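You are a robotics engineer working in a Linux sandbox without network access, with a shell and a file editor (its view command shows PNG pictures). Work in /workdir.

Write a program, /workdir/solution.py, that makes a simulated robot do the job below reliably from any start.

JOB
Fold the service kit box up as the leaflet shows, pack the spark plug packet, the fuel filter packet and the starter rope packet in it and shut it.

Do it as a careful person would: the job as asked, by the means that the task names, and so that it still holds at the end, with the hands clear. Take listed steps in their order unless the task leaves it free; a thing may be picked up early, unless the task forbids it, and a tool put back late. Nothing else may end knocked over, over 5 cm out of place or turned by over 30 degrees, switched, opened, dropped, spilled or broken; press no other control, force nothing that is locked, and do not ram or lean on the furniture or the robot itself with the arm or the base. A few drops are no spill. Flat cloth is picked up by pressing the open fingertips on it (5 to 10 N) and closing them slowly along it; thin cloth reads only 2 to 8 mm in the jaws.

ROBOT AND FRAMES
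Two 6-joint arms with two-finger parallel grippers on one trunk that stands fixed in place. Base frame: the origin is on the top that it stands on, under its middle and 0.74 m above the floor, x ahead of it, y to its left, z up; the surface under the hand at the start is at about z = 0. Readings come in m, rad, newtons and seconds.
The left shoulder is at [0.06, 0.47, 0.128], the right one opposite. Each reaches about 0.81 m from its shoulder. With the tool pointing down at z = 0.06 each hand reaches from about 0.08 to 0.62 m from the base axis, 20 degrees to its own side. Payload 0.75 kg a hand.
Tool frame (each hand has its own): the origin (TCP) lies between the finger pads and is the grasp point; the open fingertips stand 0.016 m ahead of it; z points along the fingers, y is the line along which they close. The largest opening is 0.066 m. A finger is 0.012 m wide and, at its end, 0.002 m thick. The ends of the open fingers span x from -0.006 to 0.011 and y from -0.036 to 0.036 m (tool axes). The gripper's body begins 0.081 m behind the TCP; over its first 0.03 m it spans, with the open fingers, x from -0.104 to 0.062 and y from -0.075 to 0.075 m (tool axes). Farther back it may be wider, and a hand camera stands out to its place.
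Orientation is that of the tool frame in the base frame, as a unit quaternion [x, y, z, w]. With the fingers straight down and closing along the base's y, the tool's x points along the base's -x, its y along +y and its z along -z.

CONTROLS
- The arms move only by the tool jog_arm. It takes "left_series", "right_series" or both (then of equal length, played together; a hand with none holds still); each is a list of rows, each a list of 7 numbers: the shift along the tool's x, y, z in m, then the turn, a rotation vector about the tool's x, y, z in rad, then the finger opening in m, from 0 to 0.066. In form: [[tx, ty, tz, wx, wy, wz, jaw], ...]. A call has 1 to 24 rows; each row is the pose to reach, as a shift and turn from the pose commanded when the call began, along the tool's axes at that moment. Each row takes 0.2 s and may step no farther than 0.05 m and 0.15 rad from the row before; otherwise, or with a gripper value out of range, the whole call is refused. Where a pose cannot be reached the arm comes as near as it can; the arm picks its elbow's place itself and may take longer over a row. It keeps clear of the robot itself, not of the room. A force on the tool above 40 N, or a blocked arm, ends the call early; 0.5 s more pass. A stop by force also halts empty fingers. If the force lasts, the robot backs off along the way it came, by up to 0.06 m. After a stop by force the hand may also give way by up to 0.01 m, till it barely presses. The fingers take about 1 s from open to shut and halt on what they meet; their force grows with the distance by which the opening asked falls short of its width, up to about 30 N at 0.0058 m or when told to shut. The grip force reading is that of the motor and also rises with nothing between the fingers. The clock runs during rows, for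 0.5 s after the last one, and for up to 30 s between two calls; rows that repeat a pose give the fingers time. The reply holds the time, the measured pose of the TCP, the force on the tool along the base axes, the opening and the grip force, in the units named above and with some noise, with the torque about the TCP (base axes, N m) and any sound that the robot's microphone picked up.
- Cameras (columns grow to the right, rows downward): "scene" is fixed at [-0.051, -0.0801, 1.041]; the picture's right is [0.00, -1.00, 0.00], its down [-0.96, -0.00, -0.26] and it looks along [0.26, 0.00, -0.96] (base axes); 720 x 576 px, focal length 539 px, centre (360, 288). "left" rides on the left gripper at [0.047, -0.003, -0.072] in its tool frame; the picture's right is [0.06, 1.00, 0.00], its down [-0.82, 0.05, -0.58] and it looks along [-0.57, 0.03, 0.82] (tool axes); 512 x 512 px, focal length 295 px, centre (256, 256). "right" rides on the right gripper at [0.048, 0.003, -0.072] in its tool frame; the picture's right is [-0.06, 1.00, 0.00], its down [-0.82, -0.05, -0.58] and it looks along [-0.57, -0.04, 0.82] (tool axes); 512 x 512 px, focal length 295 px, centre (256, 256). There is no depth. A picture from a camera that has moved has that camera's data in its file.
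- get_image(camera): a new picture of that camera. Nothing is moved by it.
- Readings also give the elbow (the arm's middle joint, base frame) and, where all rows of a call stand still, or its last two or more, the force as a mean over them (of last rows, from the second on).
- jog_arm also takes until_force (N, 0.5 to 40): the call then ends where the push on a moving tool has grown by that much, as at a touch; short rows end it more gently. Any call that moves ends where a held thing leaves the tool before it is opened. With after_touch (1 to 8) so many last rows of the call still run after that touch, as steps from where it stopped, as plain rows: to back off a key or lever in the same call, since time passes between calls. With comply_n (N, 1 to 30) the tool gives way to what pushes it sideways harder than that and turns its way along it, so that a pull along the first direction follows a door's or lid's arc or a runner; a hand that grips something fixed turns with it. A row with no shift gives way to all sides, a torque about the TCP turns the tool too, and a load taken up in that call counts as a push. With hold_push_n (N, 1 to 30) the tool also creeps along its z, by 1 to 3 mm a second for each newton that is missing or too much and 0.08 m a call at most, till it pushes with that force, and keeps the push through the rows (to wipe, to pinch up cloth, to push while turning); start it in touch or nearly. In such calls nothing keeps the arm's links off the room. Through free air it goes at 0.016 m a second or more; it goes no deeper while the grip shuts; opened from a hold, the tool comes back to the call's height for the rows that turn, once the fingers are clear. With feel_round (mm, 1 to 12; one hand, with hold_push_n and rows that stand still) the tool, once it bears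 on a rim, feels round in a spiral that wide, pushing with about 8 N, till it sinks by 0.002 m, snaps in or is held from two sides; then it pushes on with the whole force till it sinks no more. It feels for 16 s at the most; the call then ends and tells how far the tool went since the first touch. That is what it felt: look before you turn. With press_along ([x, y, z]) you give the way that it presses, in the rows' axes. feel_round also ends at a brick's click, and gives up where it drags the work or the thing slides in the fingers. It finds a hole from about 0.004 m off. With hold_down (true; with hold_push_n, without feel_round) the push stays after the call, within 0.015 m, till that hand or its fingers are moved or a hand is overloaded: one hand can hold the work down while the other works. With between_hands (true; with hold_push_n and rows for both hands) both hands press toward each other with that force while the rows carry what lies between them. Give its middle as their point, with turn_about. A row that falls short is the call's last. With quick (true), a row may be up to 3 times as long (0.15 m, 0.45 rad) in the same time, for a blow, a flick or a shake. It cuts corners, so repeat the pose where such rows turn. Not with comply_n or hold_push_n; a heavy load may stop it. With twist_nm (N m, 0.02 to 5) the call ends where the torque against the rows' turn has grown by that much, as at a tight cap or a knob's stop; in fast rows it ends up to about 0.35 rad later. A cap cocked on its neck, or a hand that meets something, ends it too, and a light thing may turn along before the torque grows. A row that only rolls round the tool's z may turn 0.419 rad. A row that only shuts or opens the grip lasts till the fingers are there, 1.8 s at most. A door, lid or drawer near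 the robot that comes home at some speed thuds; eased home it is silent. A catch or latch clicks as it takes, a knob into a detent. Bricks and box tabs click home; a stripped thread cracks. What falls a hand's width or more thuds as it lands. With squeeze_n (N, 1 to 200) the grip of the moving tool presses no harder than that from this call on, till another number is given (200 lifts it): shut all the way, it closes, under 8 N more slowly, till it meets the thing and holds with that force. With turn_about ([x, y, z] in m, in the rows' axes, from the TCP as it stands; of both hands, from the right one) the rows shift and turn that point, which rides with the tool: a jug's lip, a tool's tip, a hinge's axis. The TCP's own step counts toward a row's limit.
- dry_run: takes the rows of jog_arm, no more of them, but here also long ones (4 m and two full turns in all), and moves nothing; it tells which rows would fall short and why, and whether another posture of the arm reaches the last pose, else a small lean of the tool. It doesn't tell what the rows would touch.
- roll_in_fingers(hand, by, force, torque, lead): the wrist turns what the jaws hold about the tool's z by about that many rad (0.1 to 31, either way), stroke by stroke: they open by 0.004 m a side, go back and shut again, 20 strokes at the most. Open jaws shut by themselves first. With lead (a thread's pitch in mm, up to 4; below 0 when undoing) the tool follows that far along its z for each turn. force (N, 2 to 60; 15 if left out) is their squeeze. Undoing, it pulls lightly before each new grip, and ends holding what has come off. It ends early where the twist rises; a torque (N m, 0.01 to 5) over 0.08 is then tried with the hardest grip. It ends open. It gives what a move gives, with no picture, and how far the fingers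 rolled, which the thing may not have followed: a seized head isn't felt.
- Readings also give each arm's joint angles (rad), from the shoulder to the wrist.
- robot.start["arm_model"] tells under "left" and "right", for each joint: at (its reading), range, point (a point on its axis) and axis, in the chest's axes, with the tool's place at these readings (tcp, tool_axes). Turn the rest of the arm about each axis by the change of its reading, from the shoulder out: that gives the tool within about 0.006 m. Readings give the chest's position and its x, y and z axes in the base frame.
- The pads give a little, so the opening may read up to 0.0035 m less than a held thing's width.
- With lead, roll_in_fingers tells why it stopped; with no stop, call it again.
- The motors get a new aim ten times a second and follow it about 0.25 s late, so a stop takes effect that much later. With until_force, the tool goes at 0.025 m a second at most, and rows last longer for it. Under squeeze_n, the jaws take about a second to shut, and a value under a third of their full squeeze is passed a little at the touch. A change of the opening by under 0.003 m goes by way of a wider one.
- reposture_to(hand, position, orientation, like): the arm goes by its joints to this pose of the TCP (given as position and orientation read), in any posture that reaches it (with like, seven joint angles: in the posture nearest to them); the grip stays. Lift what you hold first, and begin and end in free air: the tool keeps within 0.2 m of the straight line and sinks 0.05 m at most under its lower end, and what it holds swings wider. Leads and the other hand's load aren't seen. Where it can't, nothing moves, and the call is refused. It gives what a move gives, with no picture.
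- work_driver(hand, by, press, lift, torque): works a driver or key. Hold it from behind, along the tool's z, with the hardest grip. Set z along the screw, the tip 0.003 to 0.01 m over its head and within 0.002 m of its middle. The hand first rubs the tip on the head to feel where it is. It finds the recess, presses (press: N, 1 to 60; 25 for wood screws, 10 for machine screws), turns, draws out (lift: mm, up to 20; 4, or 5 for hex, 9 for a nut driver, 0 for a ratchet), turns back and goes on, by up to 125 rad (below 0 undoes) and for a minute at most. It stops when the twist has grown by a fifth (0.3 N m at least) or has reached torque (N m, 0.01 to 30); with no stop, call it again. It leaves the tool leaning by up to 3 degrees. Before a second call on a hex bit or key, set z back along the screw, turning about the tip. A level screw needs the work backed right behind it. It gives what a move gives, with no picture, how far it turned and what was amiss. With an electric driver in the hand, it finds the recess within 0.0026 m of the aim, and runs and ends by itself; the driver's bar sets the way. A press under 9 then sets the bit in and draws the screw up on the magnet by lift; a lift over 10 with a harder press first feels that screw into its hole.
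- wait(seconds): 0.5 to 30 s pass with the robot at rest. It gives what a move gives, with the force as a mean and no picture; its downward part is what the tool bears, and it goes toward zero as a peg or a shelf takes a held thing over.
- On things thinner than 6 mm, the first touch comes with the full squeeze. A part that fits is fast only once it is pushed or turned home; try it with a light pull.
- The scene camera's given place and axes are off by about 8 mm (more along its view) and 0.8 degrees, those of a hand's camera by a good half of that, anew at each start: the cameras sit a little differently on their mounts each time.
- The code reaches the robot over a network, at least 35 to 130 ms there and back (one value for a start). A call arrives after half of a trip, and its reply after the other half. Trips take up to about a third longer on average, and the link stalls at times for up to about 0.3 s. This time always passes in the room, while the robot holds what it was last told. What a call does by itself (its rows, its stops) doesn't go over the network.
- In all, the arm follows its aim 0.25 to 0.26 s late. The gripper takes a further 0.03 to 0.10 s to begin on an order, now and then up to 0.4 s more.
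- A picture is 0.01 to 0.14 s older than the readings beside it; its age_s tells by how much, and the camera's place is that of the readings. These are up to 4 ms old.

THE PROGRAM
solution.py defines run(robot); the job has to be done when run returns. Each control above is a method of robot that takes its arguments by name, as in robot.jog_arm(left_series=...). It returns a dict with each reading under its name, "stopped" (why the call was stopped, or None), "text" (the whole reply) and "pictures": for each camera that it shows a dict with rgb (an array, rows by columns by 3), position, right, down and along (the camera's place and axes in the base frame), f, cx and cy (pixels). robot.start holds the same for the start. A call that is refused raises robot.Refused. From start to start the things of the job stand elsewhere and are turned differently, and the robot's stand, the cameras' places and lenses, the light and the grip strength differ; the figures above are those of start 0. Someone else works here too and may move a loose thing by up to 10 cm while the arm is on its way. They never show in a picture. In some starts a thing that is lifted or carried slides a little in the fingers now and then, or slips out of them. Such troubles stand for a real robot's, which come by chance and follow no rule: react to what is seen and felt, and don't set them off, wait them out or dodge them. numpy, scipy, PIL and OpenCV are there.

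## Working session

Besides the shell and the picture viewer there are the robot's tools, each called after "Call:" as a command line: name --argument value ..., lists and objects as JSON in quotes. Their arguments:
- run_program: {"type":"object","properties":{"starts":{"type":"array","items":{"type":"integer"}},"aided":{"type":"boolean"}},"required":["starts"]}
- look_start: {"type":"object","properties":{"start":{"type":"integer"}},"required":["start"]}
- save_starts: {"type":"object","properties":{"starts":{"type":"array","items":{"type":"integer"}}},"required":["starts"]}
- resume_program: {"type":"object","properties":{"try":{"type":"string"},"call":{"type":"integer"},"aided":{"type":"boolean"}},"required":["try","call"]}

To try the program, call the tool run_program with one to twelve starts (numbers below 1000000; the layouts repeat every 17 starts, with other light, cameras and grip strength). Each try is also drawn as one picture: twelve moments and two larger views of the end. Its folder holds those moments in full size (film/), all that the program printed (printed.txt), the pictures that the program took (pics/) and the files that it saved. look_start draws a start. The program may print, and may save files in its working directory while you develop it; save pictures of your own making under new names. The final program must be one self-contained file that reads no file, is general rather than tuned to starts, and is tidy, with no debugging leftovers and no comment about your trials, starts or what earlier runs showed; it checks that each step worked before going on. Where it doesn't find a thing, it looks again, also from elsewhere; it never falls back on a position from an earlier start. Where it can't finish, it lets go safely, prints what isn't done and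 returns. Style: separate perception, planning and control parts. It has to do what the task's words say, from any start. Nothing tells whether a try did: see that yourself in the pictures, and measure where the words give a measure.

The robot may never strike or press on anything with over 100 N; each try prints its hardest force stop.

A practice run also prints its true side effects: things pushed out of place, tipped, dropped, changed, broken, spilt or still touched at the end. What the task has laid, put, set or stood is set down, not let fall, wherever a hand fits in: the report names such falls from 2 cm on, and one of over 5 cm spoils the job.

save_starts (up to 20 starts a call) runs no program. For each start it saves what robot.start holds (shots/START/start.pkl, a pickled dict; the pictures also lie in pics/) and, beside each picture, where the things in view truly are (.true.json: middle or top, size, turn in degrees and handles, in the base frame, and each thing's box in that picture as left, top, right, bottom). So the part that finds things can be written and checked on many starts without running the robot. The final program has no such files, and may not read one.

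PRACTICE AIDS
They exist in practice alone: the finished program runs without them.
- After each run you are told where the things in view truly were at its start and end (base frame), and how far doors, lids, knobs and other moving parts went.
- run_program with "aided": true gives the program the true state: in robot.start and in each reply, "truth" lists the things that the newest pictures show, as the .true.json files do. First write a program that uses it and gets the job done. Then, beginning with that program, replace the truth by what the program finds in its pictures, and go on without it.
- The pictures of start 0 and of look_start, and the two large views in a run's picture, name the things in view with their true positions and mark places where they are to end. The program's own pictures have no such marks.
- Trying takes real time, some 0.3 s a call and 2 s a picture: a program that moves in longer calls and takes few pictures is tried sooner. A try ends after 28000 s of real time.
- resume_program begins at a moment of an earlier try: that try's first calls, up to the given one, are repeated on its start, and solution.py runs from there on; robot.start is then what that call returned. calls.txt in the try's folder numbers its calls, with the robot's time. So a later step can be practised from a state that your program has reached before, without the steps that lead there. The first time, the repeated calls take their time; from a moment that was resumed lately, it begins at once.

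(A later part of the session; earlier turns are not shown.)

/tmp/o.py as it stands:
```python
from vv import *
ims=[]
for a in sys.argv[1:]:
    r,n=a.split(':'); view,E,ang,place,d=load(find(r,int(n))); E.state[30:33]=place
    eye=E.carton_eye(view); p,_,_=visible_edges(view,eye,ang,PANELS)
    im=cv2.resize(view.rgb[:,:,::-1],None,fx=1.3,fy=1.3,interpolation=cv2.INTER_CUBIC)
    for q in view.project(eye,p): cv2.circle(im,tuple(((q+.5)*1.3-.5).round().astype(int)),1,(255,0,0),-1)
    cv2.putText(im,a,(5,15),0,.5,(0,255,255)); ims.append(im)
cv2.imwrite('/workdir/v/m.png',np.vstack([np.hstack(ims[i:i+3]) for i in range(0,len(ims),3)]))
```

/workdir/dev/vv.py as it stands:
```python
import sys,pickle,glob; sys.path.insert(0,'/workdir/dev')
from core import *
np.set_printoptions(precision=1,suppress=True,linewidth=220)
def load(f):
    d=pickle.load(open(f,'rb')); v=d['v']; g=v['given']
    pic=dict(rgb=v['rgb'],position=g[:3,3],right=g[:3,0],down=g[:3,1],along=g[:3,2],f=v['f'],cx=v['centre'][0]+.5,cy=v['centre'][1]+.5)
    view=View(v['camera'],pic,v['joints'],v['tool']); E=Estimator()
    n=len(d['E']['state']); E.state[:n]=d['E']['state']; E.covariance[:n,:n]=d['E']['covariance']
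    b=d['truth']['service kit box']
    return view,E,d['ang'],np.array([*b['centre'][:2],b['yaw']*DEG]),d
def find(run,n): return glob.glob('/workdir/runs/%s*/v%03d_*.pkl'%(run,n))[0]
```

```bash
cd /workdir; cat runs/065_start4/printed.txt | cut -c1-180| head -60; echo; cat runs/065_start0/printed.txt | cut -c1-180| head -42
```

```text
6 t6 c3    look failed scene []
35 t84 c14 BEARINGS box [ 213. -147.  -39.] e[-1. -3. -1.] leaf [ 2. -4.] ('star', [677.0, 147.0], '[-0. -5.]') ('spar', [88.0, 97.0], '[ 1. -1.]') ('fuel', [235.0, 159.0], '[-2. -
47 t109 c15    sight starter rope
50 t113 c16 CARRY starter rope @39 l lean46 [678. 147.] ->  [329. 438.  10.] [ 3. -4.]
60 t135 c17 CARRY fuel filter @52 l lean0 [241. 157.] ->  [414. 438.  30.] [ 3. -5.]
72 t162 c18 CARRY spark plug @63 l lean0 [92. 96.] ->  [328. 531.   0.] [ 4. -3.]
85 t188 c20 LIFT RS @79 r 0.94/0.00 -> RS7 e[-1. -4. -0.]
92 t206 c23 FOLD RS @87 r 1.04/0.00 -> RS81 RFE-31 RBE-31 e[-1. -4. -0.]
107 t238 c24 LIFT LS @101 l 0.87/0.13 -> LS3 RS81 RFE-30 RBE-31 e[ 1. -2. -1.]
115 t254 c26 LIFT LS @109 l 0.97/0.13 -> LS27 RS81 RFE-30 RBE-31 e[ 1. -3. -0.]
116 t257 c39 SLIDE [ 214. -149.  -38.] -> [240.   0. -10.]
123 t286 c40    drag r pinch [231. -50. -19.]
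130 t297 c41    drag r pinch [240.  -1. -10.]
145 t333 c44    unseen {'left back ear', 'left front ear', 'left side'}
148 t343 c45 FOLD LS @140 l 0.87/0.13 -> LS80 LFE-26 LBE-26 RS80 RFE-30 RBE-31 e[ 2. -3. -1.]
156 t365 c46    unseen {'left back ear', 'left front ear', 'left side'}
159 t375 c47 FOLD LS @151 l 1.11/0.13 -> LS85 LFE-34 LBE-34 RS81 RFE-31 RBE-32 e[ 2. -3. -1.]
177 t418 c51 PINCH RFE @169 r 1.00/0.00 -> LS85 LFE-34 LBE-34 RS80 RFE83 RBE-31 e[ 3. -4.  0.]
195 t460 c55 PINCH RBE @187 l 0.68/0.00 -> LS85 LFE-35 LBE-34 RS80 RFE83 RBE83 e[ 2. -3. -1.]
212 t500 c58 PINCH LFE @204 l 0.57/0.10 -> LS86 LFE84 LBE-34 RS79 RFE83 RBE83 e[ 2. -3.  0.]
213 t503 c64 SLIDE [236.  -3. -10.] -> [ 260. -120.    0.]
220 t527 c66    drag r pinch [ 261. -120.    0.]
237 t565 c69 PINCH LBE @229 r 0.94/0.00 -> LS84(86) LFE85 LBE84 RS78 RFE83 RBE83 e[ 2. -3. -0.]
255 t612 c71    unseen {'front wall', 'inner wall'}
257 t617 c71 LIFT IW @249 r 0.92/0.02 -> WT4 IW5 LS86 LFE84 LBE83 RS79 RFE83 RBE83 e[-0. -4. -0.]
274 t663 c73 FOLD IW @268 r 0.72/0.02 -> FW23(37) WT46(14) IW21(36) LS85 LFE84 LBE83 RS79 RFE83 RBE83 e[ 1. -4. -0.]
289 t699 c75 FOLD IW @283 r 0.69/0.02 -> FW36 WT20(12) IW24(32) LS84 LFE84 LBE83 RS78 RFE83 RBE83 e[ 2. -3.  0.]
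   [302] STOP stopped in row 10 (right hand): the force on the tool passed its limit at 40 N (the readings are from after th
308 t741 c77 ROLL IW @299 r 0.82/0.12 -> FW50 WT36(16) IW20(42) LS83 LFE84 LBE83 RS78 RFE83 RBE83 e[ 0. -3. -1.]
Trying again, as the arm stopped in row 10 (right hand): the force on the tool passed its limit at 40 N (the readings are from after the stop); the commanded pose is now the measur
   [320] STOP stopped in row 24 (right hand): the held thing left the tool; the commanded pose is now the measured one
327 t777 c79 ROLL IW @318 r 0.83/0.25 -> FW51 WT64(19) IW21(69) LS88 LFE88(84) LBE83 RS81 RFE88(83) RBE82 e[ 3. -6.  0.]
   [339] STOP stopped in row 23 (right hand): the force on the tool passed its limit at 40 N (the readings are from after th
345 t807 c80    look failed right ['front wall', 'inner wall']
347 t812 c81    look failed right ['front wall', 'inner wall']
351 t824 c83 ROLL IW @337 r 0.95/0.27 -> FW51 WT54(18) IW25(69) LS85 LFE87(84) LBE83 RS80 RFE86(83) RBE82 e[ 2. -4. -0.]
Trying again, as the arm stopped in row 23 (right hand): the force on the tool passed its limit at 40 N (the readings are from after the stop); the commanded pose is now the measur
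356 t834 c83    look failed left []
   [365] STOP stopped in row 24 (right hand): the force on the tool passed its limit at 40 N (the readings are from after th
374 t864 c85 ROLL IW @363 r 0.99/0.12 -> FW77(52) WT12(14) IW11(69) LS85 LFE84 LBE82 RS79 RFE83 RBE83 e[ 2. -4. -1.]
Trying again, as the arm stopped in row 24 (right hand): the force on the tool passed its limit at 40 N (the readings are from after the stop); the commanded pose is now the measur
385 t889 c87    look failed right []
393 t904 c88    unseen {'front wall', 'inner wall'}
395 t908 c89 FOLD IW @387 r 0.62/0.12 -> FW42(46) WT68(18) IW18(69) LS86 LFE84 LBE81(76) RS79 RFE83 RBE83 e[ 2. -4. -1.]
399 t917 c89    look failed left []
   [409] STOP stopped in row 3 (right hand): the force on the tool passed its limit at 40 N (the readings are from after the
418 t949 c91 ROLL IW @406 r 0.99/0.12 -> FW83(52) WT7(18) IW7(69) LS86 LFE84 LBE79(76) RS79 RFE83 RBE83 e[ 2. -3. -0.]
Trying again, as the arm stopped in row 3 (right hand): the force on the tool passed its limit at 40 N (the readings are from after the stop); the commanded pose is now the measure
435 t987 c93    unseen {'inner wall'}
438 t995 c94 FOLD IW @429 r 0.66/0.02 -> FW90(41) WT-1(~18) IW0(69) LS86 LFE84 LBE77(73) RS79 RFE82 RBE83 e[ 2. -3. -1.]
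441 t1003 c95    look failed right []
449 t1020 c96    unseen {'front wall', 'inner wall'}
451 t1023 c96    unseen {'front wall', 'inner wall'}
454 t1032 c97    unseen {'front wall', 'inner wall'}
456 t1036 c97    unseen {'front wall', 'inner wall'}
456 t1036 c97 FOLD IW @443 r 0.94/0.12 -> FW90(40) WT24(~18) IW20(69) LS85 LFE83 LBE76(73) RS80 RFE82 RBE83 e[ 3. -4. -1.]
465 t1053 c98    look failed right []
   [469] STOP stopped in row 16 (right hand): the force on the tool passed its limit at 40 N (the readings are from after th
475 t1068 c99    look failed right ['front wall', 'inner wall']
478 t1076 c100    unseen {'front wall', 'inner wall'}

6 t6 c3    look failed scene []
35 t80 c14 BEARINGS box [  90. -216. -148.] e[ 2. -0.  1.] leaf [3. 1.] ('spar', [184.0, 1.0], '[ 1. -0.]') ('star', [490.0, 133.0], '[ 6. -1.]') ('fuel', [275.0, -109.0], '[ 2. -8
46 t105 c14 CARRY starter rope @38 l lean16 [488. 141.] ->  [332. 442.  -0.] [5. 2.]
57 t129 c16    sight fuel filter
60 t132 c16 CARRY fuel filter @48 l lean32 [ 276. -102.] ->  [330. 534.  -1.] [3. 2.]
70 t154 c17 CARRY spark plug @62 l lean0 [187.  -3.] ->  [420. 441.  -0.] [4. 2.]
85 t191 c19 LIFT RS @79 r 0.81/0.10 ->  e[ 1. -1.  0.]
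93 t206 c21 LIFT RS @87 r 0.88/0.10 -> RS22 e[ 2. -1.  1.]
   [97] STOP stopped in row 21 (right hand): the force on the tool passed its limit at 40 N (the readings are from after th
103 t225 c23    look failed right ['right side', 'right back ear', 'right front ear']
105 t231 c24 FOLD RS @95 r 0.88/0.13 -> RS77 RFE-15 RBE-15 e[ 2. -1.  0.]
Trying again, as the arm stopped in row 21 (right hand): the force on the tool passed its limit at 40 N (the readings are from after the stop); the commanded pose is now the measur
123 t273 c26 FOLD RS @118 r 0.92/0.13 -> RS89(85) RFE-35 RBE-36 e[ 2. -1.  0.]
129 t295 c27    look failed left []
142 t316 c28 LIFT LS @136 r 0.80/0.03 -> LS16 RS88(84) RFE-35 RBE-35 e[2. 0. 0.]
158 t360 c30 FOLD LS @153 l 0.72/0.13 -> LS77 LFE-19 LBE-17 RS88(84) RFE-35 RBE-35 e[ 2. -1.  1.]
172 t393 c32 FOLD LS @167 r 0.76/0.13 -> LS82 LFE-33 LBE-33 RS85 RFE-35 RBE-35 e[ 2. -2.  0.]
190 t434 c37 PINCH LBE @182 r 0.91/0.00 -> LS84 LFE-33 LBE84 RS85 RFE-35 RBE-35 e[ 2. -1.  0.]
200 t461 c41 PINCH RFE @192 r 0.68/0.10 -> LS84 LFE-34 LBE84 RS85 RFE84 RBE-35 e[ 2. -1.  0.]
201 t465 c49 SLIDE [  99. -191. -155.] -> [300. 140. 150.]
208 t489 c50    drag r pinch [ 201. -178. -160.]
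215 t502 c51    drag r pinch [ 237.  -43. -178.]
223 t522 c52    drag l pinch [281.  83. 160.]
230 t532 c54    drag l pinch [299. 138. 150.]
247 t569 c57 PINCH RBE @239 l 0.94/0.00 -> LS83 LFE-32 LBE84 RS85 RFE83 RBE84 e[ 3.  1. -0.]
257 t594 c59 PINCH LFE @249 l 0.94/0.10 -> LS84 LFE79(82) LBE85 RS85 RFE83 RBE83 e[ 3.  1. -0.]
272 t624 c61 LIFT IW @266 l 0.91/0.00 -> WT7 IW9(12) LS84 LFE81 LBE85 RS85 RFE83 RBE83 e[ 3.  0. -0.]
288 t668 c63    unseen {'inner wall', 'front wall'}
291 t675 c63    unseen {'inner wall', 'front wall'}
293 t679 c64    unseen {'inner wall', 'front wall'}
295 t683 c65 FOLD IW @282 l 0.52/0.00 -> FW48 WT31 IW23 LS84 LFE82 LBE85 RS86 RFE83 RBE83 e[2. 0. 1.]
   [308] STOP stopped in row 8 (left hand): the held thing left the tool; the commanded pose is now the measured one
315 t732 c67    unseen {'inner wall', 'front wall'}
317 t735 c68    look failed left ['front wall', 'inner wall']
321 t743 c68    unseen {'inner wall', 'front wall'}
323 t749 c69    look failed left ['front wall', 'inner wall']
324 t749 c69 ROLL IW @305 l 0.66/0.12 -> FW88(52) WT89(33) IW89(71) LS84 LFE87(83) LBE85 RS89(86) RFE88(84) RBE83 e[ 1. -2.  1.]
334 t767 c71    look failed left []
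341 t778 c72 LATCH IW @336 l 0.91/0.00 -> FW42(52) WT72(33) IW44(71) LS83 LFE87(83) LBE84 RS90(86) RFE88(84) RBE83 e[ 2. -0.  0.]
345 t785 c73    look failed right []
352 t795 c74    look failed left []
   [355] REFUSED jog_arm -0.0020000000000000018 is not a number from 0 to 0.066
```

```bash
cd /workdir; cat src/20_perception.py
```

```text
# ======================================================================================
# Perception: the carton, and with it the errors of the arms and cameras
# ======================================================================================


class View:
    """One picture with its camera's data as given, and the maps drawn from it."""

    DIRECTIONS = 8

    def __init__(self, camera, picture, joints=None, tool=None):
        self.camera, self.joints, self.tool = camera, joints, tool
        axes = np.column_stack([picture["right"], picture["down"], picture["along"]])
        self.given = pose(picture["position"], Rotation.from_matrix(axes).as_matrix())
        self.f, self.centre = picture["f"], np.array([picture["cx"], picture["cy"]]) - 0.5
        self.rgb = np.ascontiguousarray(picture["rgb"])
        self.size = np.array(self.rgb.shape[1::-1])
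        r, g, b = self.logarithms(1.5)
        brightness, tint = self.rgb.max(2), np.maximum(np.abs(r - b), 1.6 * np.abs(r - g))
        self.robot = grown(opened((brightness < 72) & (tint < 0.33) | (brightness < 120) & (tint < 0.21), 2), 3)
        # wood, paper and robot are alike in this mix of colours, in any light; card stands out
        yellowness = 2 * g - r - b
        self.card = (yellowness > np.percentile(yellowness, 25) + 0.06) & (r - g > 0.03) & ~self.robot

    def logarithms(self, blur):
        return np.moveaxis(np.log(cv2.GaussianBlur(np.float32(self.rgb), (0, 0), blur) + 10), 2, 0)

    def edge_distances(self):
        """For each direction, the distance from each pixel to the nearest edge on card that runs across that direction."""
        r, g, b = self.logarithms(0.7)
        dx, dy = (cv2.Sobel(np.dstack([(r + g) / 2, 2 * (g - b), 0 * b]), -1, *order, scale=125) for order in ((1, 0), (0, 1)))
        edges = (cv2.Canny(np.int16(dx), np.int16(dy), 28, 55, L2gradient=True) > 0) & grown(self.card, 3)
        doubled = np.arctan2(2 * (dx * dy).sum(2), (dx * dx - dy * dy).sum(2))
        return np.array([cv2.distanceTransform(np.uint8(~(edges & (np.cos(doubled - 2 * np.pi * k / self.DIRECTIONS) > 0.72))), cv2.DIST_L2, 3)
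                         for k in range(self.DIRECTIONS)], np.float16)

    def project(self, eye, points):
        """Pixels of points seen from the camera pose eye; points behind it land far outside."""
        p = (points - eye[:3, 3]) @ eye[:3, :3]
        return np.where(p[..., 2:] > 0.01, self.f * p[..., :2] / np.maximum(p[..., 2:], 0.01) + self.centre, -1e4)

    def on_plane(self, eye, pixels, z):
        rays = lifted((np.asarray(pixels, float) - self.centre) / self.f, 1.0) @ eye[:3, :3].T
        return eye[:3, 3] + rays * (z - eye[2, 3]) / np.minimum(rays[..., 2:], -1e-3)

    def shows(self, pixels, border=3):
        return ((pixels > border) & (pixels < self.size - 1 - border)).all(-1)

    def cells(self, pixels):
        """Rows and columns of pixels, and which of them are in the picture and not on the robot."""
        columns, rows = np.moveaxis(np.clip(pixels + 0.5, 0, self.size - 1).astype(int), -1, 0)
        return rows, columns, self.shows(pixels) & ~self.robot[rows, columns]

    def votes(self, mask, pixels):
        """1 for pixels in the mask, -1 for others, and 0 for those that cannot be seen."""
        rows, columns, clear = self.cells(pixels)
        return (2.0 * mask[rows, columns] - 1) * clear

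    def edge_votes(self, pixels, normals, within):
        """Like votes, for lying within so many pixels of an edge that runs across normals."""
        rows, columns, clear = self.cells(pixels)
        directions = np.round(np.arctan2(normals[:, 1], normals[:, 0]) * self.DIRECTIONS / np.pi).astype(int) % self.DIRECTIONS
        return (1 - 1.6 * np.minimum(np.float32(self.edge_distances[directions, rows, columns]) / within, 1) ** 2) * clear

    def pose_jacobian(self, eye, points):
        """Change of each pixel with a small shift and turn of the camera along its own axes."""
        x, y, z = ((points - eye[:3, 3]) @ eye[:3, :3]).T
        x, y, o = x / z, y / z, np.zeros_like(z)
        return self.f * np.stack([np.stack([-1 / z, o, x / z, x * y, -1 - x * x, y], -1),
                                  np.stack([o, -1 / z, y / z, 1 + y * y, -x * y, -x], -1)], 1)

    def find_steps(self, pixels, normals, reach):
        """Distance along each normal to the likeliest step in colour, and how clear that step is."""
        offsets = np.arange(-reach - 1.5, reach + 1.6, 0.5)
        lines = (pixels[:, None] + offsets[:, None] * normals[:, None])[:, :, None] + np.outer([-2, 0, 2], [-1, 1]) * normals[:, None, None, ::-1]
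        lines = np.float32(lines).reshape(len(pixels), -1, 2)
        colours = cv2.remap(np.float32(self.rgb), lines[..., 0], lines[..., 1], cv2.INTER_LINEAR, borderMode=cv2.BORDER_REPLICATE)
        values = colours.reshape(len(pixels), -1, 3, 3).mean(2) @ np.array([[0.25, 0.25, 0], [0.5, 0.5, -1.2]]).T
        steps = np.linalg.norm(values[:, 2:] - values[:, :-2], axis=-1) / (values[..., 0].mean(1, keepdims=True) + 10)
        before, here, after, offsets = steps[:, :-2], steps[:, 1:-1], steps[:, 2:], offsets[2:-2]
        appeal = np.where((here >= before) & (here > after), np.minimum(here, 0.25), 0) * np.exp(-2 * (offsets / reach) ** 2)
        best = np.arange(len(pixels)), appeal.argmax(1)
        curve = np.minimum(before[best] - 2 * here[best] + after[best], -1e-6)
        return offsets[best[1]] + 0.25 * np.clip((before[best] - after[best]) / curve, -1, 1), here[best] * (appeal[best] > 0)


def grown(mask, pixels):
    return cv2.dilate(np.uint8(mask), np.ones((2 * pixels + 1,) * 2)) > 0


def opened(mask, pixels):
    return cv2.morphologyEx(np.uint8(mask), cv2.MORPH_OPEN, np.ones((2 * pixels + 1,) * 2)) > 0


def nudge(step):
    return pose(step[:3], rotation(step[3:]))


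def pose_step(A, B):
    D = inverse(A) @ B
    return np.r_[D[:3, 3], rotation_vector(D[:3, :3])]


Edges = namedtuple("Edges", "points panels pixels normals weights")


def projected(view, eye, points, tangents, panels):
    """Edge points as they lie in the picture; points that crowd together in it weigh less."""
    pixels = view.project(eye, points)
    along = view.project(eye, points + Shape.SPACING * tangents) - pixels
    return Edges(points, panels, pixels, unit(along[:, ::-1] * [1, -1]), np.minimum(np.linalg.norm(along, axis=1) / 4, 1))


def chosen(edges, which):
    return Edges(*(column[which] for column in edges))


def _blank_lines(spacing):
    """Points on both borders of each cut edge and each crease: position, tangent, panel's number, and the side of the crease."""
    rows = []
    for number, (name, panel) in enumerate(PANELS.items()):
        lines = [(panel.cut, z, 0) for z in (0.0, CARD) if panel.cut]
        if panel.parent:
            axis = HINGE_AXES[name][:2]
            span = (panel.outline - panel.hinge[:2])[(panel.outline - panel.hinge[:2]) @ panel.outward[:2] < 0.002] @ axis
            lines += [([panel.hinge[:2] + np.outer([span.min(), span.max()], axis)], CARD / 2, side) for side in (1, -1)]
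        for segments, z, side in lines:
            points, tangents = along_segments(segments, spacing)
            rows.append(np.column_stack([lifted(points, z), lifted(tangents, 0.0), np.tile([number, side], (len(points), 1))]))
    rows = np.vstack(rows)
    return rows[:, :3], rows[:, 3:6], rows[:, 6].astype(int), rows[:, 7]


def _blank_map():
    """The number of the panel at each square millimetre of the flat blank."""
    grid = (np.stack(np.meshgrid(np.arange(600), np.arange(600), indexing="ij"), -1) - 299.5) / 1000
    numbers = np.full((600, 600), -1, np.int8)
    for number, panel in enumerate(PANELS.values()):
        numbers[inside_outline(panel.outline, grid)] = number
    return numbers


class Shape:
    """The carton at given fold angles, as a camera would see it."""

    SPACING = 0.004
    POINTS, TANGENTS, OWNERS, CREASE_SIDES = _blank_lines(SPACING)
    OUTWARD = np.array([panel.outward for panel in PANELS.values()])[OWNERS]
    MAP = _blank_map()
    GROUND = lifted(np.stack(np.meshgrid(np.arange(-0.18, 0.181, 0.012), np.arange(-0.2, 0.301, 0.012)), -1).reshape(-1, 2), 0.0)

    def __init__(self, angles):
        self.folds, self.poses = np.array([angles[name] for name in PANELS]), np.array(list(panel_poses(angles).values()))

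    def hides(self, eye, points):
        """Which points have a panel between them and the camera."""
        local = (np.vstack([eye[:3, 3], points]) - self.poses[:, None, :3, 3]) @ self.poses[:, :3, :3] - CARD / 2 * EZ
        panels, crossing = np.nonzero(local[:, :1, 2] * local[:, 1:, 2] < 0)
        a, b = local[panels, 0], local[panels, crossing + 1]
        x, y = np.clip((a + (b - a) * a[:, 2:] / (a[:, 2:] - b[:, 2:]))[:, :2] * 1000 + 300, 0, 599).astype(int).T
        return np.bincount(crossing[self.MAP[x, y] == panels], minlength=len(points)) > 0

    def edges(self, view, eye, names=PANELS):
        """The cut edges and bent creases of the named panels that the camera sees."""
        half = self.folds[self.OWNERS] / 2
        keep = np.array([name in names for name in PANELS])[self.OWNERS] & ((self.CREASE_SIDES == 0) | (np.abs(half) > 12 * DEG))
        half, sides, poses = half[keep, None], self.CREASE_SIDES[keep, None], self.poses[self.OWNERS[keep]]
        corner = CARD / 2 / np.where(sides * half > 0, np.maximum(np.cos(half), 0.5), 1)
        flat = self.POINTS[keep] + sides * corner * (self.OUTWARD[keep] * np.sin(half) + EZ * np.cos(half))
        points, tangents = (np.einsum("nij,nj->ni", poses[:, :3, :3], vectors) for vectors in (flat, self.TANGENTS[keep]))
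        edges = projected(view, eye, points + poses[:, :3, 3], tangents, self.OWNERS[keep])
        edges = chosen(edges, view.cells(edges.pixels)[2])
        return chosen(edges, ~self.hides(eye, edges.points))

    def probes(self, eye):
        """Points that must show card (sign 1), and points of the table round about that must not (sign -1)."""
        faces = np.vstack([transform(T, lifted(FACE_POINTS[name], CARD / 2)) for T, name in zip(self.poses, PANELS)])
        ground = self.GROUND[~self.hides(eye, self.GROUND)]
        ground = ground[cdist(ground[:, :2], faces[::3, :2]).min(1) < 0.05]
        return np.vstack([faces, ground]), np.r_[np.ones(len(faces)), -np.ones(len(ground))]

    def levers(self, edges):
        """How each edge point moves with each fold angle."""
        axes = np.array([T[:3, :3] @ HINGE_AXES[name] for T, name in zip(self.poses, PANELS)])
        hinges = np.array([transform(T, panel.hinge) for T, panel in zip(self.poses, PANELS.values())])
        return np.cross(axes, edges.points[:, None] - hinges) * CARRIES.T[edges.panels, :, None]


def _finger_edges():
    """Outline of the open fingertips in the tool frame, running so that the picture's normals point away from them."""
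    lines = [((8.5, 33, 15.5), (-1.5, 33, 15.5)), ((-2, 33, 13), (-6.8, 33, -14)), ((13.2, 43.6, -8.3), (8.7, 35, 14.3))]
    return along_segments([np.array(line[::-s]) * [1e-3, s * 1e-3, 1e-3] for s in (-1, 1) for line in lines], 0.001)


class Fit(namedtuple("Fit", "state covariance matched share unseen")):
    """A proposed estimate, the number and share of edge points that bear it out, and the panels that were sought in vain."""

    @property
    def good(self):
        return self.matched > 35 and self.share > 0.5


class Estimator:
    """Kalman filter over the arms' joint offsets, the cameras' mounting errors, and the carton's place and fold angles."""

    OFFSETS = {"left": slice(0, 6), "right": slice(12, 18)}
    MOUNT = {"left": slice(6, 12), "right": slice(18, 24), "scene": slice(24, 30)}
    CARTON, FOLDS = slice(30, 33), slice(33, 33 + len(PANELS))
    PICTURE_NOISE = np.r_[[0.0006] * 3, [0.0025] * 3] ** 2
    FINGER_EDGES = _finger_edges()

    def __init__(self):
        arm = [0.015, 0.012, 0.012, 0.04, 0.04, 0.04, 0.004, 0.004, 0.006, 0.007, 0.007, 0.007]
        self.covariance = np.diag(np.array(arm + arm + [0.008, 0.008, 0.016, 0.012, 0.012, 0.012, 1, 1, 1] + [0.001] * len(PANELS)) ** 2)
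        self.state = np.zeros(len(self.covariance))

    @property
    def carton(self):
        return table_pose(*self.state[self.CARTON])

    @property
    def angles(self):
        return self._angles(self.state)

    def _angles(self, state):
        return dict(zip(PANELS, state[self.FOLDS]))

    def doubt(self, name):
        """Standard deviation of a fold."""
        parts = [self.FOLDS.start + NUMBERS[part] for part in folded(name, 0)]
        return np.sqrt(self.covariance[np.ix_(parts, parts)].sum())

    def offsets(self, hand):
        return self.state[self.OFFSETS[hand]]

    def corrected(self, hand, joints, read_pose, state=None):
        """True pose of something on the hand whose pose is read as read_pose."""
        offsets = (self.state if state is None else state)[self.OFFSETS[hand]]
        return forward(hand, joints + offsets) @ inverse(forward(hand, joints)) @ read_pose

    def eye(self, view, state=None):
        """True pose of the view's camera in the base frame."""
        state = self.state if state is None else state
        eye = view.given @ nudge(state[self.MOUNT[view.camera]])
        return eye if view.camera == "scene" else self.corrected(view.camera, view.joints, eye, state)

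    def carton_eye(self, view, state):
        return inverse(table_pose(*state[self.CARTON])) @ self.eye(view, state)

    # ---- what is known without looking ----

    def _assume(self, indices, values, spreads):
        self.state[indices] = values
        self.covariance[indices, :] = self.covariance[:, indices] = 0
        self.covariance[indices, indices] = np.square(spreads)

    def place_carton(self, place, shift, turn):
        """Take a new guess at the carton's place, that uncertain and unrelated to all else."""
        self._assume(np.r_[self.CARTON], place, [shift, shift, turn])

    def expect_folds(self, angles, spread):
        for name, angle in angles.items():
            self._assume(self.FOLDS.start + NUMBERS[name], angle, spread)

    def loosen(self, shift, turn, fold=0.0):
        """The carton may have moved by about so much; a crease that has been bent may have, too."""
        folds = fold * np.where(np.abs(self.state[self.FOLDS]) > 2 * DEG, 1, 0.3) * (np.arange(len(PANELS)) > 0)
        self.covariance[30:, 30:] += np.diag(np.r_[shift, shift, turn, folds] ** 2)

    # ---- what the pictures tell ----

    def _eye_jacobian(self, predict, view, state):
        eye, H = predict(view, state), np.zeros((6, len(state)))
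        for k in np.r_[self.OFFSETS.get(view.camera, slice(0, 0)), self.MOUNT[view.camera], self.CARTON]:
            H[:, k] = pose_step(eye, predict(view, state + 1e-5 * (np.arange(len(state)) == k))) / 1e-5
        return H

    def _aligned(self, view, predict, points, telling, score):
        """The state that best lays a model on the picture, by a narrowing random search over what is uncertain of the camera's pose.
        score rates many tries at the pixels of points, given their blur; telling are those that the search is laid out for."""
        eye, draw, size = predict(view, self.state), np.random.default_rng(0), len(self.state)
        root = np.linalg.cholesky(self.covariance + 1e-12 * np.eye(size))
        eye_moves = self._eye_jacobian(predict, view, self.state) @ root
        ways = np.linalg.svd((view.pose_jacobian(eye, telling) @ eye_moves).reshape(-1, size), full_matrices=False)[2][:6]
        moves, pixels = view.pose_jacobian(eye, points) @ eye_moves @ ways.T, view.project(eye, points)
        best, scatter = np.zeros(6), np.eye(6) * 2.0
        for _ in range(8):
            tries = np.vstack([best, draw.multivariate_normal(best, scatter, 400)])
            shifts = np.einsum("nij,kj->kni", moves, tries, optimize=True)
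            blur = np.sqrt(np.median(shifts.var(0).sum(-1)))
            elite = tries[np.argsort((tries ** 2).sum(1) - score(pixels + shifts, blur))[:30]]
            best, scatter = elite[0], np.cov(elite.T) + 0.05 * scatter
            if blur < 2:
                break
        return self.state + root @ ways.T @ best

    def _refined(self, view, state, mean, predict, edges_of):
        """Iterated Kalman update from the distances between the model's edges and the picture's, which has a small error
        of its own in the camera's pose."""
        n, jacobian = len(state), self._eye_jacobian(predict, view, state)
        x, mean, prior = np.r_[state, np.zeros(6)], np.r_[mean, np.zeros(6)], np.diag(np.r_[np.zeros(n), 1 / self.PICTURE_NOISE])
        prior[:n, :n] = np.linalg.inv(self.covariance)
        for reach in (6, 4, 3, 3, 2.5, 2.5):
            eye = predict(view, x[:n]) @ nudge(x[n:])
            edges, levers = edges_of(eye, x[:n])
            if not len(edges.points):
                return Fit(self.state, self.covariance, 0, 0, set())
            misses, clearness = view.find_steps(edges.pixels, edges.normals, reach)
            own = np.einsum("ni,nij->nj", edges.normals, view.pose_jacobian(eye, edges.points))
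            J = np.hstack([own @ jacobian, own])
            J[:, self.FOLDS] = -np.einsum("nj,nkj->nk", own[:, :3], levers @ eye[:3, :3])
            found = edges.weights * np.clip(clearness / 0.05 - 0.8, 0, 1)
            weights = 0.15 * found / (max(0.6, reach / 3) ** 2 + misses ** 2)
            information = prior + J.T @ (J * weights[:, None])
            x = x + np.linalg.solve(information, prior @ (mean - x) + J.T @ (weights * misses))
        matched = found @ (np.abs(misses) < 1)
        return Fit(x[:n], np.linalg.inv(information)[:n, :n], matched, matched / (edges.weights.sum() + 1), set())

    def fit_fingers(self, view):
        """What the outline of the open fingertips tells of a hand camera's mounting."""
        def predict(view, state):
            return inverse(view.tool) @ view.given @ nudge(state[self.MOUNT[view.camera]])

        def edges_of(eye, state):
            edges = projected(view, eye, *self.FINGER_EDGES, np.zeros(len(self.FINGER_EDGES[0])))
            return edges, np.zeros((len(edges.points), len(PANELS), 3))

        def score(pixels, blur):
            outside, inside = (light[view.cells(pixels + side * np.clip(blur / 2, 2.5, 9) * edges.normals)[:2]] for side in (1, -1))
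            return np.clip((outside - inside) / 0.35, -1, 1).sum(-1)

        edges, light = edges_of(predict(view, self.state), None)[0], np.minimum(view.logarithms(1.0)[0], np.log(130))
        return self._refined(view, self._aligned(view, predict, edges.points, edges.points, score), self.state, predict, edges_of)

    def _scanned(self, view, state, name, low, high, moving):
        """The fold between low and high that lays the edges of the moving panels on those in the picture, or None if none stands out."""
        eye, angles = self.carton_eye(view, state), self._angles(state)
        folds, scores = np.arange(low, high, (0.7 if "lid" in moving else 1.5) * DEG), []
        for fold in folds:
            edges = Shape({**angles, **folded(name, fold)}).edges(view, eye, moving)
            scores.append(view.edge_votes(edges.pixels, edges.normals, 3) @ edges.weights)
        best = np.argmax(scores)
        rival = np.where(np.abs(folds - folds[best]) > 10 * DEG, scores, 0).max()
        return folds[best] if scores[best] > 1.2 * rival + 3 else None

    def fit_carton(self, view, scans=None):
        """What the view would make of the estimate; scans gives the ranges in which to seek the angles of panels, parents first."""
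        def edges_of(eye, state):
            shape = Shape(self._angles(state))
            edges = shape.edges(view, eye, known)
            return edges, shape.levers(edges)

        def score(pixels, blur):
            return (view.edge_votes(pixels[:, :len(steady.points)], steady.normals, max(2.0, 0.3 * blur)) @ steady.weights
                    + 0.5 * view.votes(view.card, pixels[:, len(steady.points):]) @ signs)

        scans, eye, unseen, mean = scans or {}, self.carton_eye(view, self.state), set(), self.state.copy()
        known = set(PANELS).difference(*map(family, scans))
        steady, (probes, signs) = edges_of(eye, self.state)[0], Shape(self.angles).probes(eye)
        inside = view.shows(view.project(eye, probes), -40)
        steady = chosen(steady, slice(None, None, 1 + len(steady.points) // 250))
        probes, signs = (column[inside][::1 + inside.sum() // 350] for column in (probes, signs))
        state = mean.copy() if len(steady.points) < 12 else self._aligned(
            view, self.carton_eye, np.vstack([steady.points, probes]), steady.points, score)
        if scans:
            state = self._refined(view, state, mean, self.carton_eye, edges_of).state.copy()
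        for name, (low, high) in scans.items():
            moving = family(name).difference(*(family(other) for other in scans if other in family(name) - {name}))
            fold = None if any(name in family(other) for other in unseen) else self._scanned(view, state, name, low, high, moving)
            if fold is None:
                unseen.add(name)
            for part, angle in ({} if fold is None else folded(name, fold)).items():
                state[self.FOLDS.start + NUMBERS[part]] = mean[self.FOLDS.start + NUMBERS[part]] = angle
        known = set(PANELS).difference(*map(family, unseen))
        return self._refined(view, state, mean, self.carton_eye, edges_of)._replace(unseen=unseen)

    def sensitivity(self, view, tool, name):
        """By how many pixels, all told, a panel's edges would move with its fold, were the view's camera riding on the pose tool."""
        eye, shape = inverse(self.carton) @ tool @ inverse(view.tool) @ view.given, Shape(self.angles)
        edges = shape.edges(view, eye, {name})
        moves = np.einsum("nij,nj->ni", view.pose_jacobian(eye, edges.points)[..., :3], shape.levers(edges)[:, NUMBERS[name]] @ eye[:3, :3])
        return np.sqrt(edges.weights @ (moves * edges.normals).sum(1) ** 2)

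    def accept(self, fit):
        self.state, self.covariance = fit.state, (fit.covariance + fit.covariance.T) / 2
```

```bash
cd /workdir; cat dev/hist.py; cat dev/lg.py; cat dev/o.py; cat dev/mont.py; ls runs/065_start6 | head -20; ls runs/065_start6/film
```

```text
# hist.py name run... : history of one hinge
from lg import *
name=sys.argv[1]
for run in sys.argv[2:]:
    last=None; out=[]
    for n,nm,k,r in logs(run):
        for t in r.get('truth') or []:
            if t['name'].endswith(name) and 'now' in t and (last is None or abs(t['now']-last)>1): out.append('%d:%.0f'%(n,t['now'])); last=t['now']
    print(run,' '.join(out))
import sys,pickle; sys.path.insert(0,'/workdir/dev')
from core import *
np.set_printoptions(precision=1,suppress=True,linewidth=220)
def logs(run):
    f=open('/workdir/runs/%s/log.pkl'%run,'rb'); L=[]
    while True:
        try: L.append(pickle.load(f))
        except EOFError: return L
if __name__=='__main__':
    run,h=sys.argv[1:3]; a,b=(int(x) for x in sys.argv[3:5]) if len(sys.argv)>3 else (0,9999)
    for n,name,k,r in logs(run):
        if a<=n<=b and h+'_position' in r: print(n,name,len(k.get(h+'_series',[])),'t%.0f'%r['t'],np.array(r[h+'_position'])*1e3,'F',r[h+'_contact_force'],'w%.1f'%(r[h+'_grip_width']*1e3),'g',r[h+'_finger_force'],np.delete(r[h+'_joint angles'],2).round(2).tolist(),r['stopped'] or '')
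from vv import *
def draw(view,eye,ang,tag,k=1.3):
    e=Shape(ang).edges(view,eye); im=view.rgb[:,:,::-1].copy(); im[view.robot]=im[view.robot]*[1,1,.4]+[0,0,60]
    im=cv2.resize(im,None,fx=k,fy=k,interpolation=cv2.INTER_CUBIC)
    if len(e.points):
      m,c=view.find_steps(e.pixels,e.normals,2.5)
      for q,ok in zip(e.pixels,(abs(m)<1)&(c>.06)): cv2.circle(im,tuple(((q+.5)*k-.5).round().astype(int)),1,(0,255,0) if ok else (255,0,0),-1)
    cv2.putText(im,tag,(5,15),0,.5,(0,255,255)); return im
def sheet(ims,cols=3):
    h,w=max(i.shape[0] for i in ims),max(i.shape[1] for i in ims); ims=[np.pad(i,[(0,h-i.shape[0]),(0,w-i.shape[1]),(0,0)]) for i in ims]; ims+=[0*ims[0]]*(-len(ims)%cols)
    cv2.imwrite('/workdir/v/m.png',np.vstack([np.hstack(ims[i:i+cols]) for i in range(0,len(ims),cols)]))
if __name__=='__main__':
  ims=[]
  for a in sys.argv[1:]:
    r,n=a.split(':'); view,E,ang,place,d=load(find(r,int(n))); E.place_carton(place,.004,.03); E.expect_folds(ang,.03); E.expect_folds({'floor':0},1e-4)
    import time; t=time.time(); f=E.fit_carton([view]); t=time.time()-t; E.accept(f)
    print(a,'%.2fs'%t,'%.0f %.2f'%f[2:4],(E.state[30:33]-place)*[1e3,1e3,1/DEG],{k:round((E.angles[k]-ang[k])/DEG,1) for k in PANELS if E.doubt(k)<.02 and k!='floor'})
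    ims.append(draw(view,E.carton_eye(view,E.state),E.angles,a))
  sheet(ims)
import sys,cv2,numpy as np,glob,os
# usage: mont.py out cols scale files...
out,cols,sc=sys.argv[1],int(sys.argv[2]),float(sys.argv[3]); ims=[]
for f in sys.argv[4:]:
    im=cv2.imread(f); im=cv2.resize(im,None,fx=sc*512/im.shape[0],fy=sc*512/im.shape[0],interpolation=cv2.INTER_AREA)
    cv2.putText(im,os.path.basename(f)[:-4],(4,16),0,.5,(0,255,255),1); ims.append(im)
rows=[np.hstack(ims[i:i+cols]) for i in range(0,len(ims),cols)]
w=max(r.shape[1] for r in rows)
cv2.imwrite(out,np.vstack([np.pad(r,((0,0),(0,w-r.shape[1]),(0,0))) for r in rows]))
c005_scene.jpg
c006_scene.jpg
c008_left.jpg
c010_left.jpg
c013_left.jpg
c015_left.jpg
c019_right.jpg
c021_right.jpg
c023_right.jpg
c025_right.jpg
c029_left.jpg
c031_left.jpg
c033_left.jpg
c035_left.jpg
c038_left.jpg
c046_left.jpg
c048_left.jpg
c056_left.jpg
c058_left.jpg
c066_left.jpg
00_0s.png
01_40s.png
02_103s.png
03_152s.png
04_240s.png
05_360s.png
06_554s.png
07_725s.png
08_853s.png
09_997s.png
10_1178s.png
11_1319s.png
```

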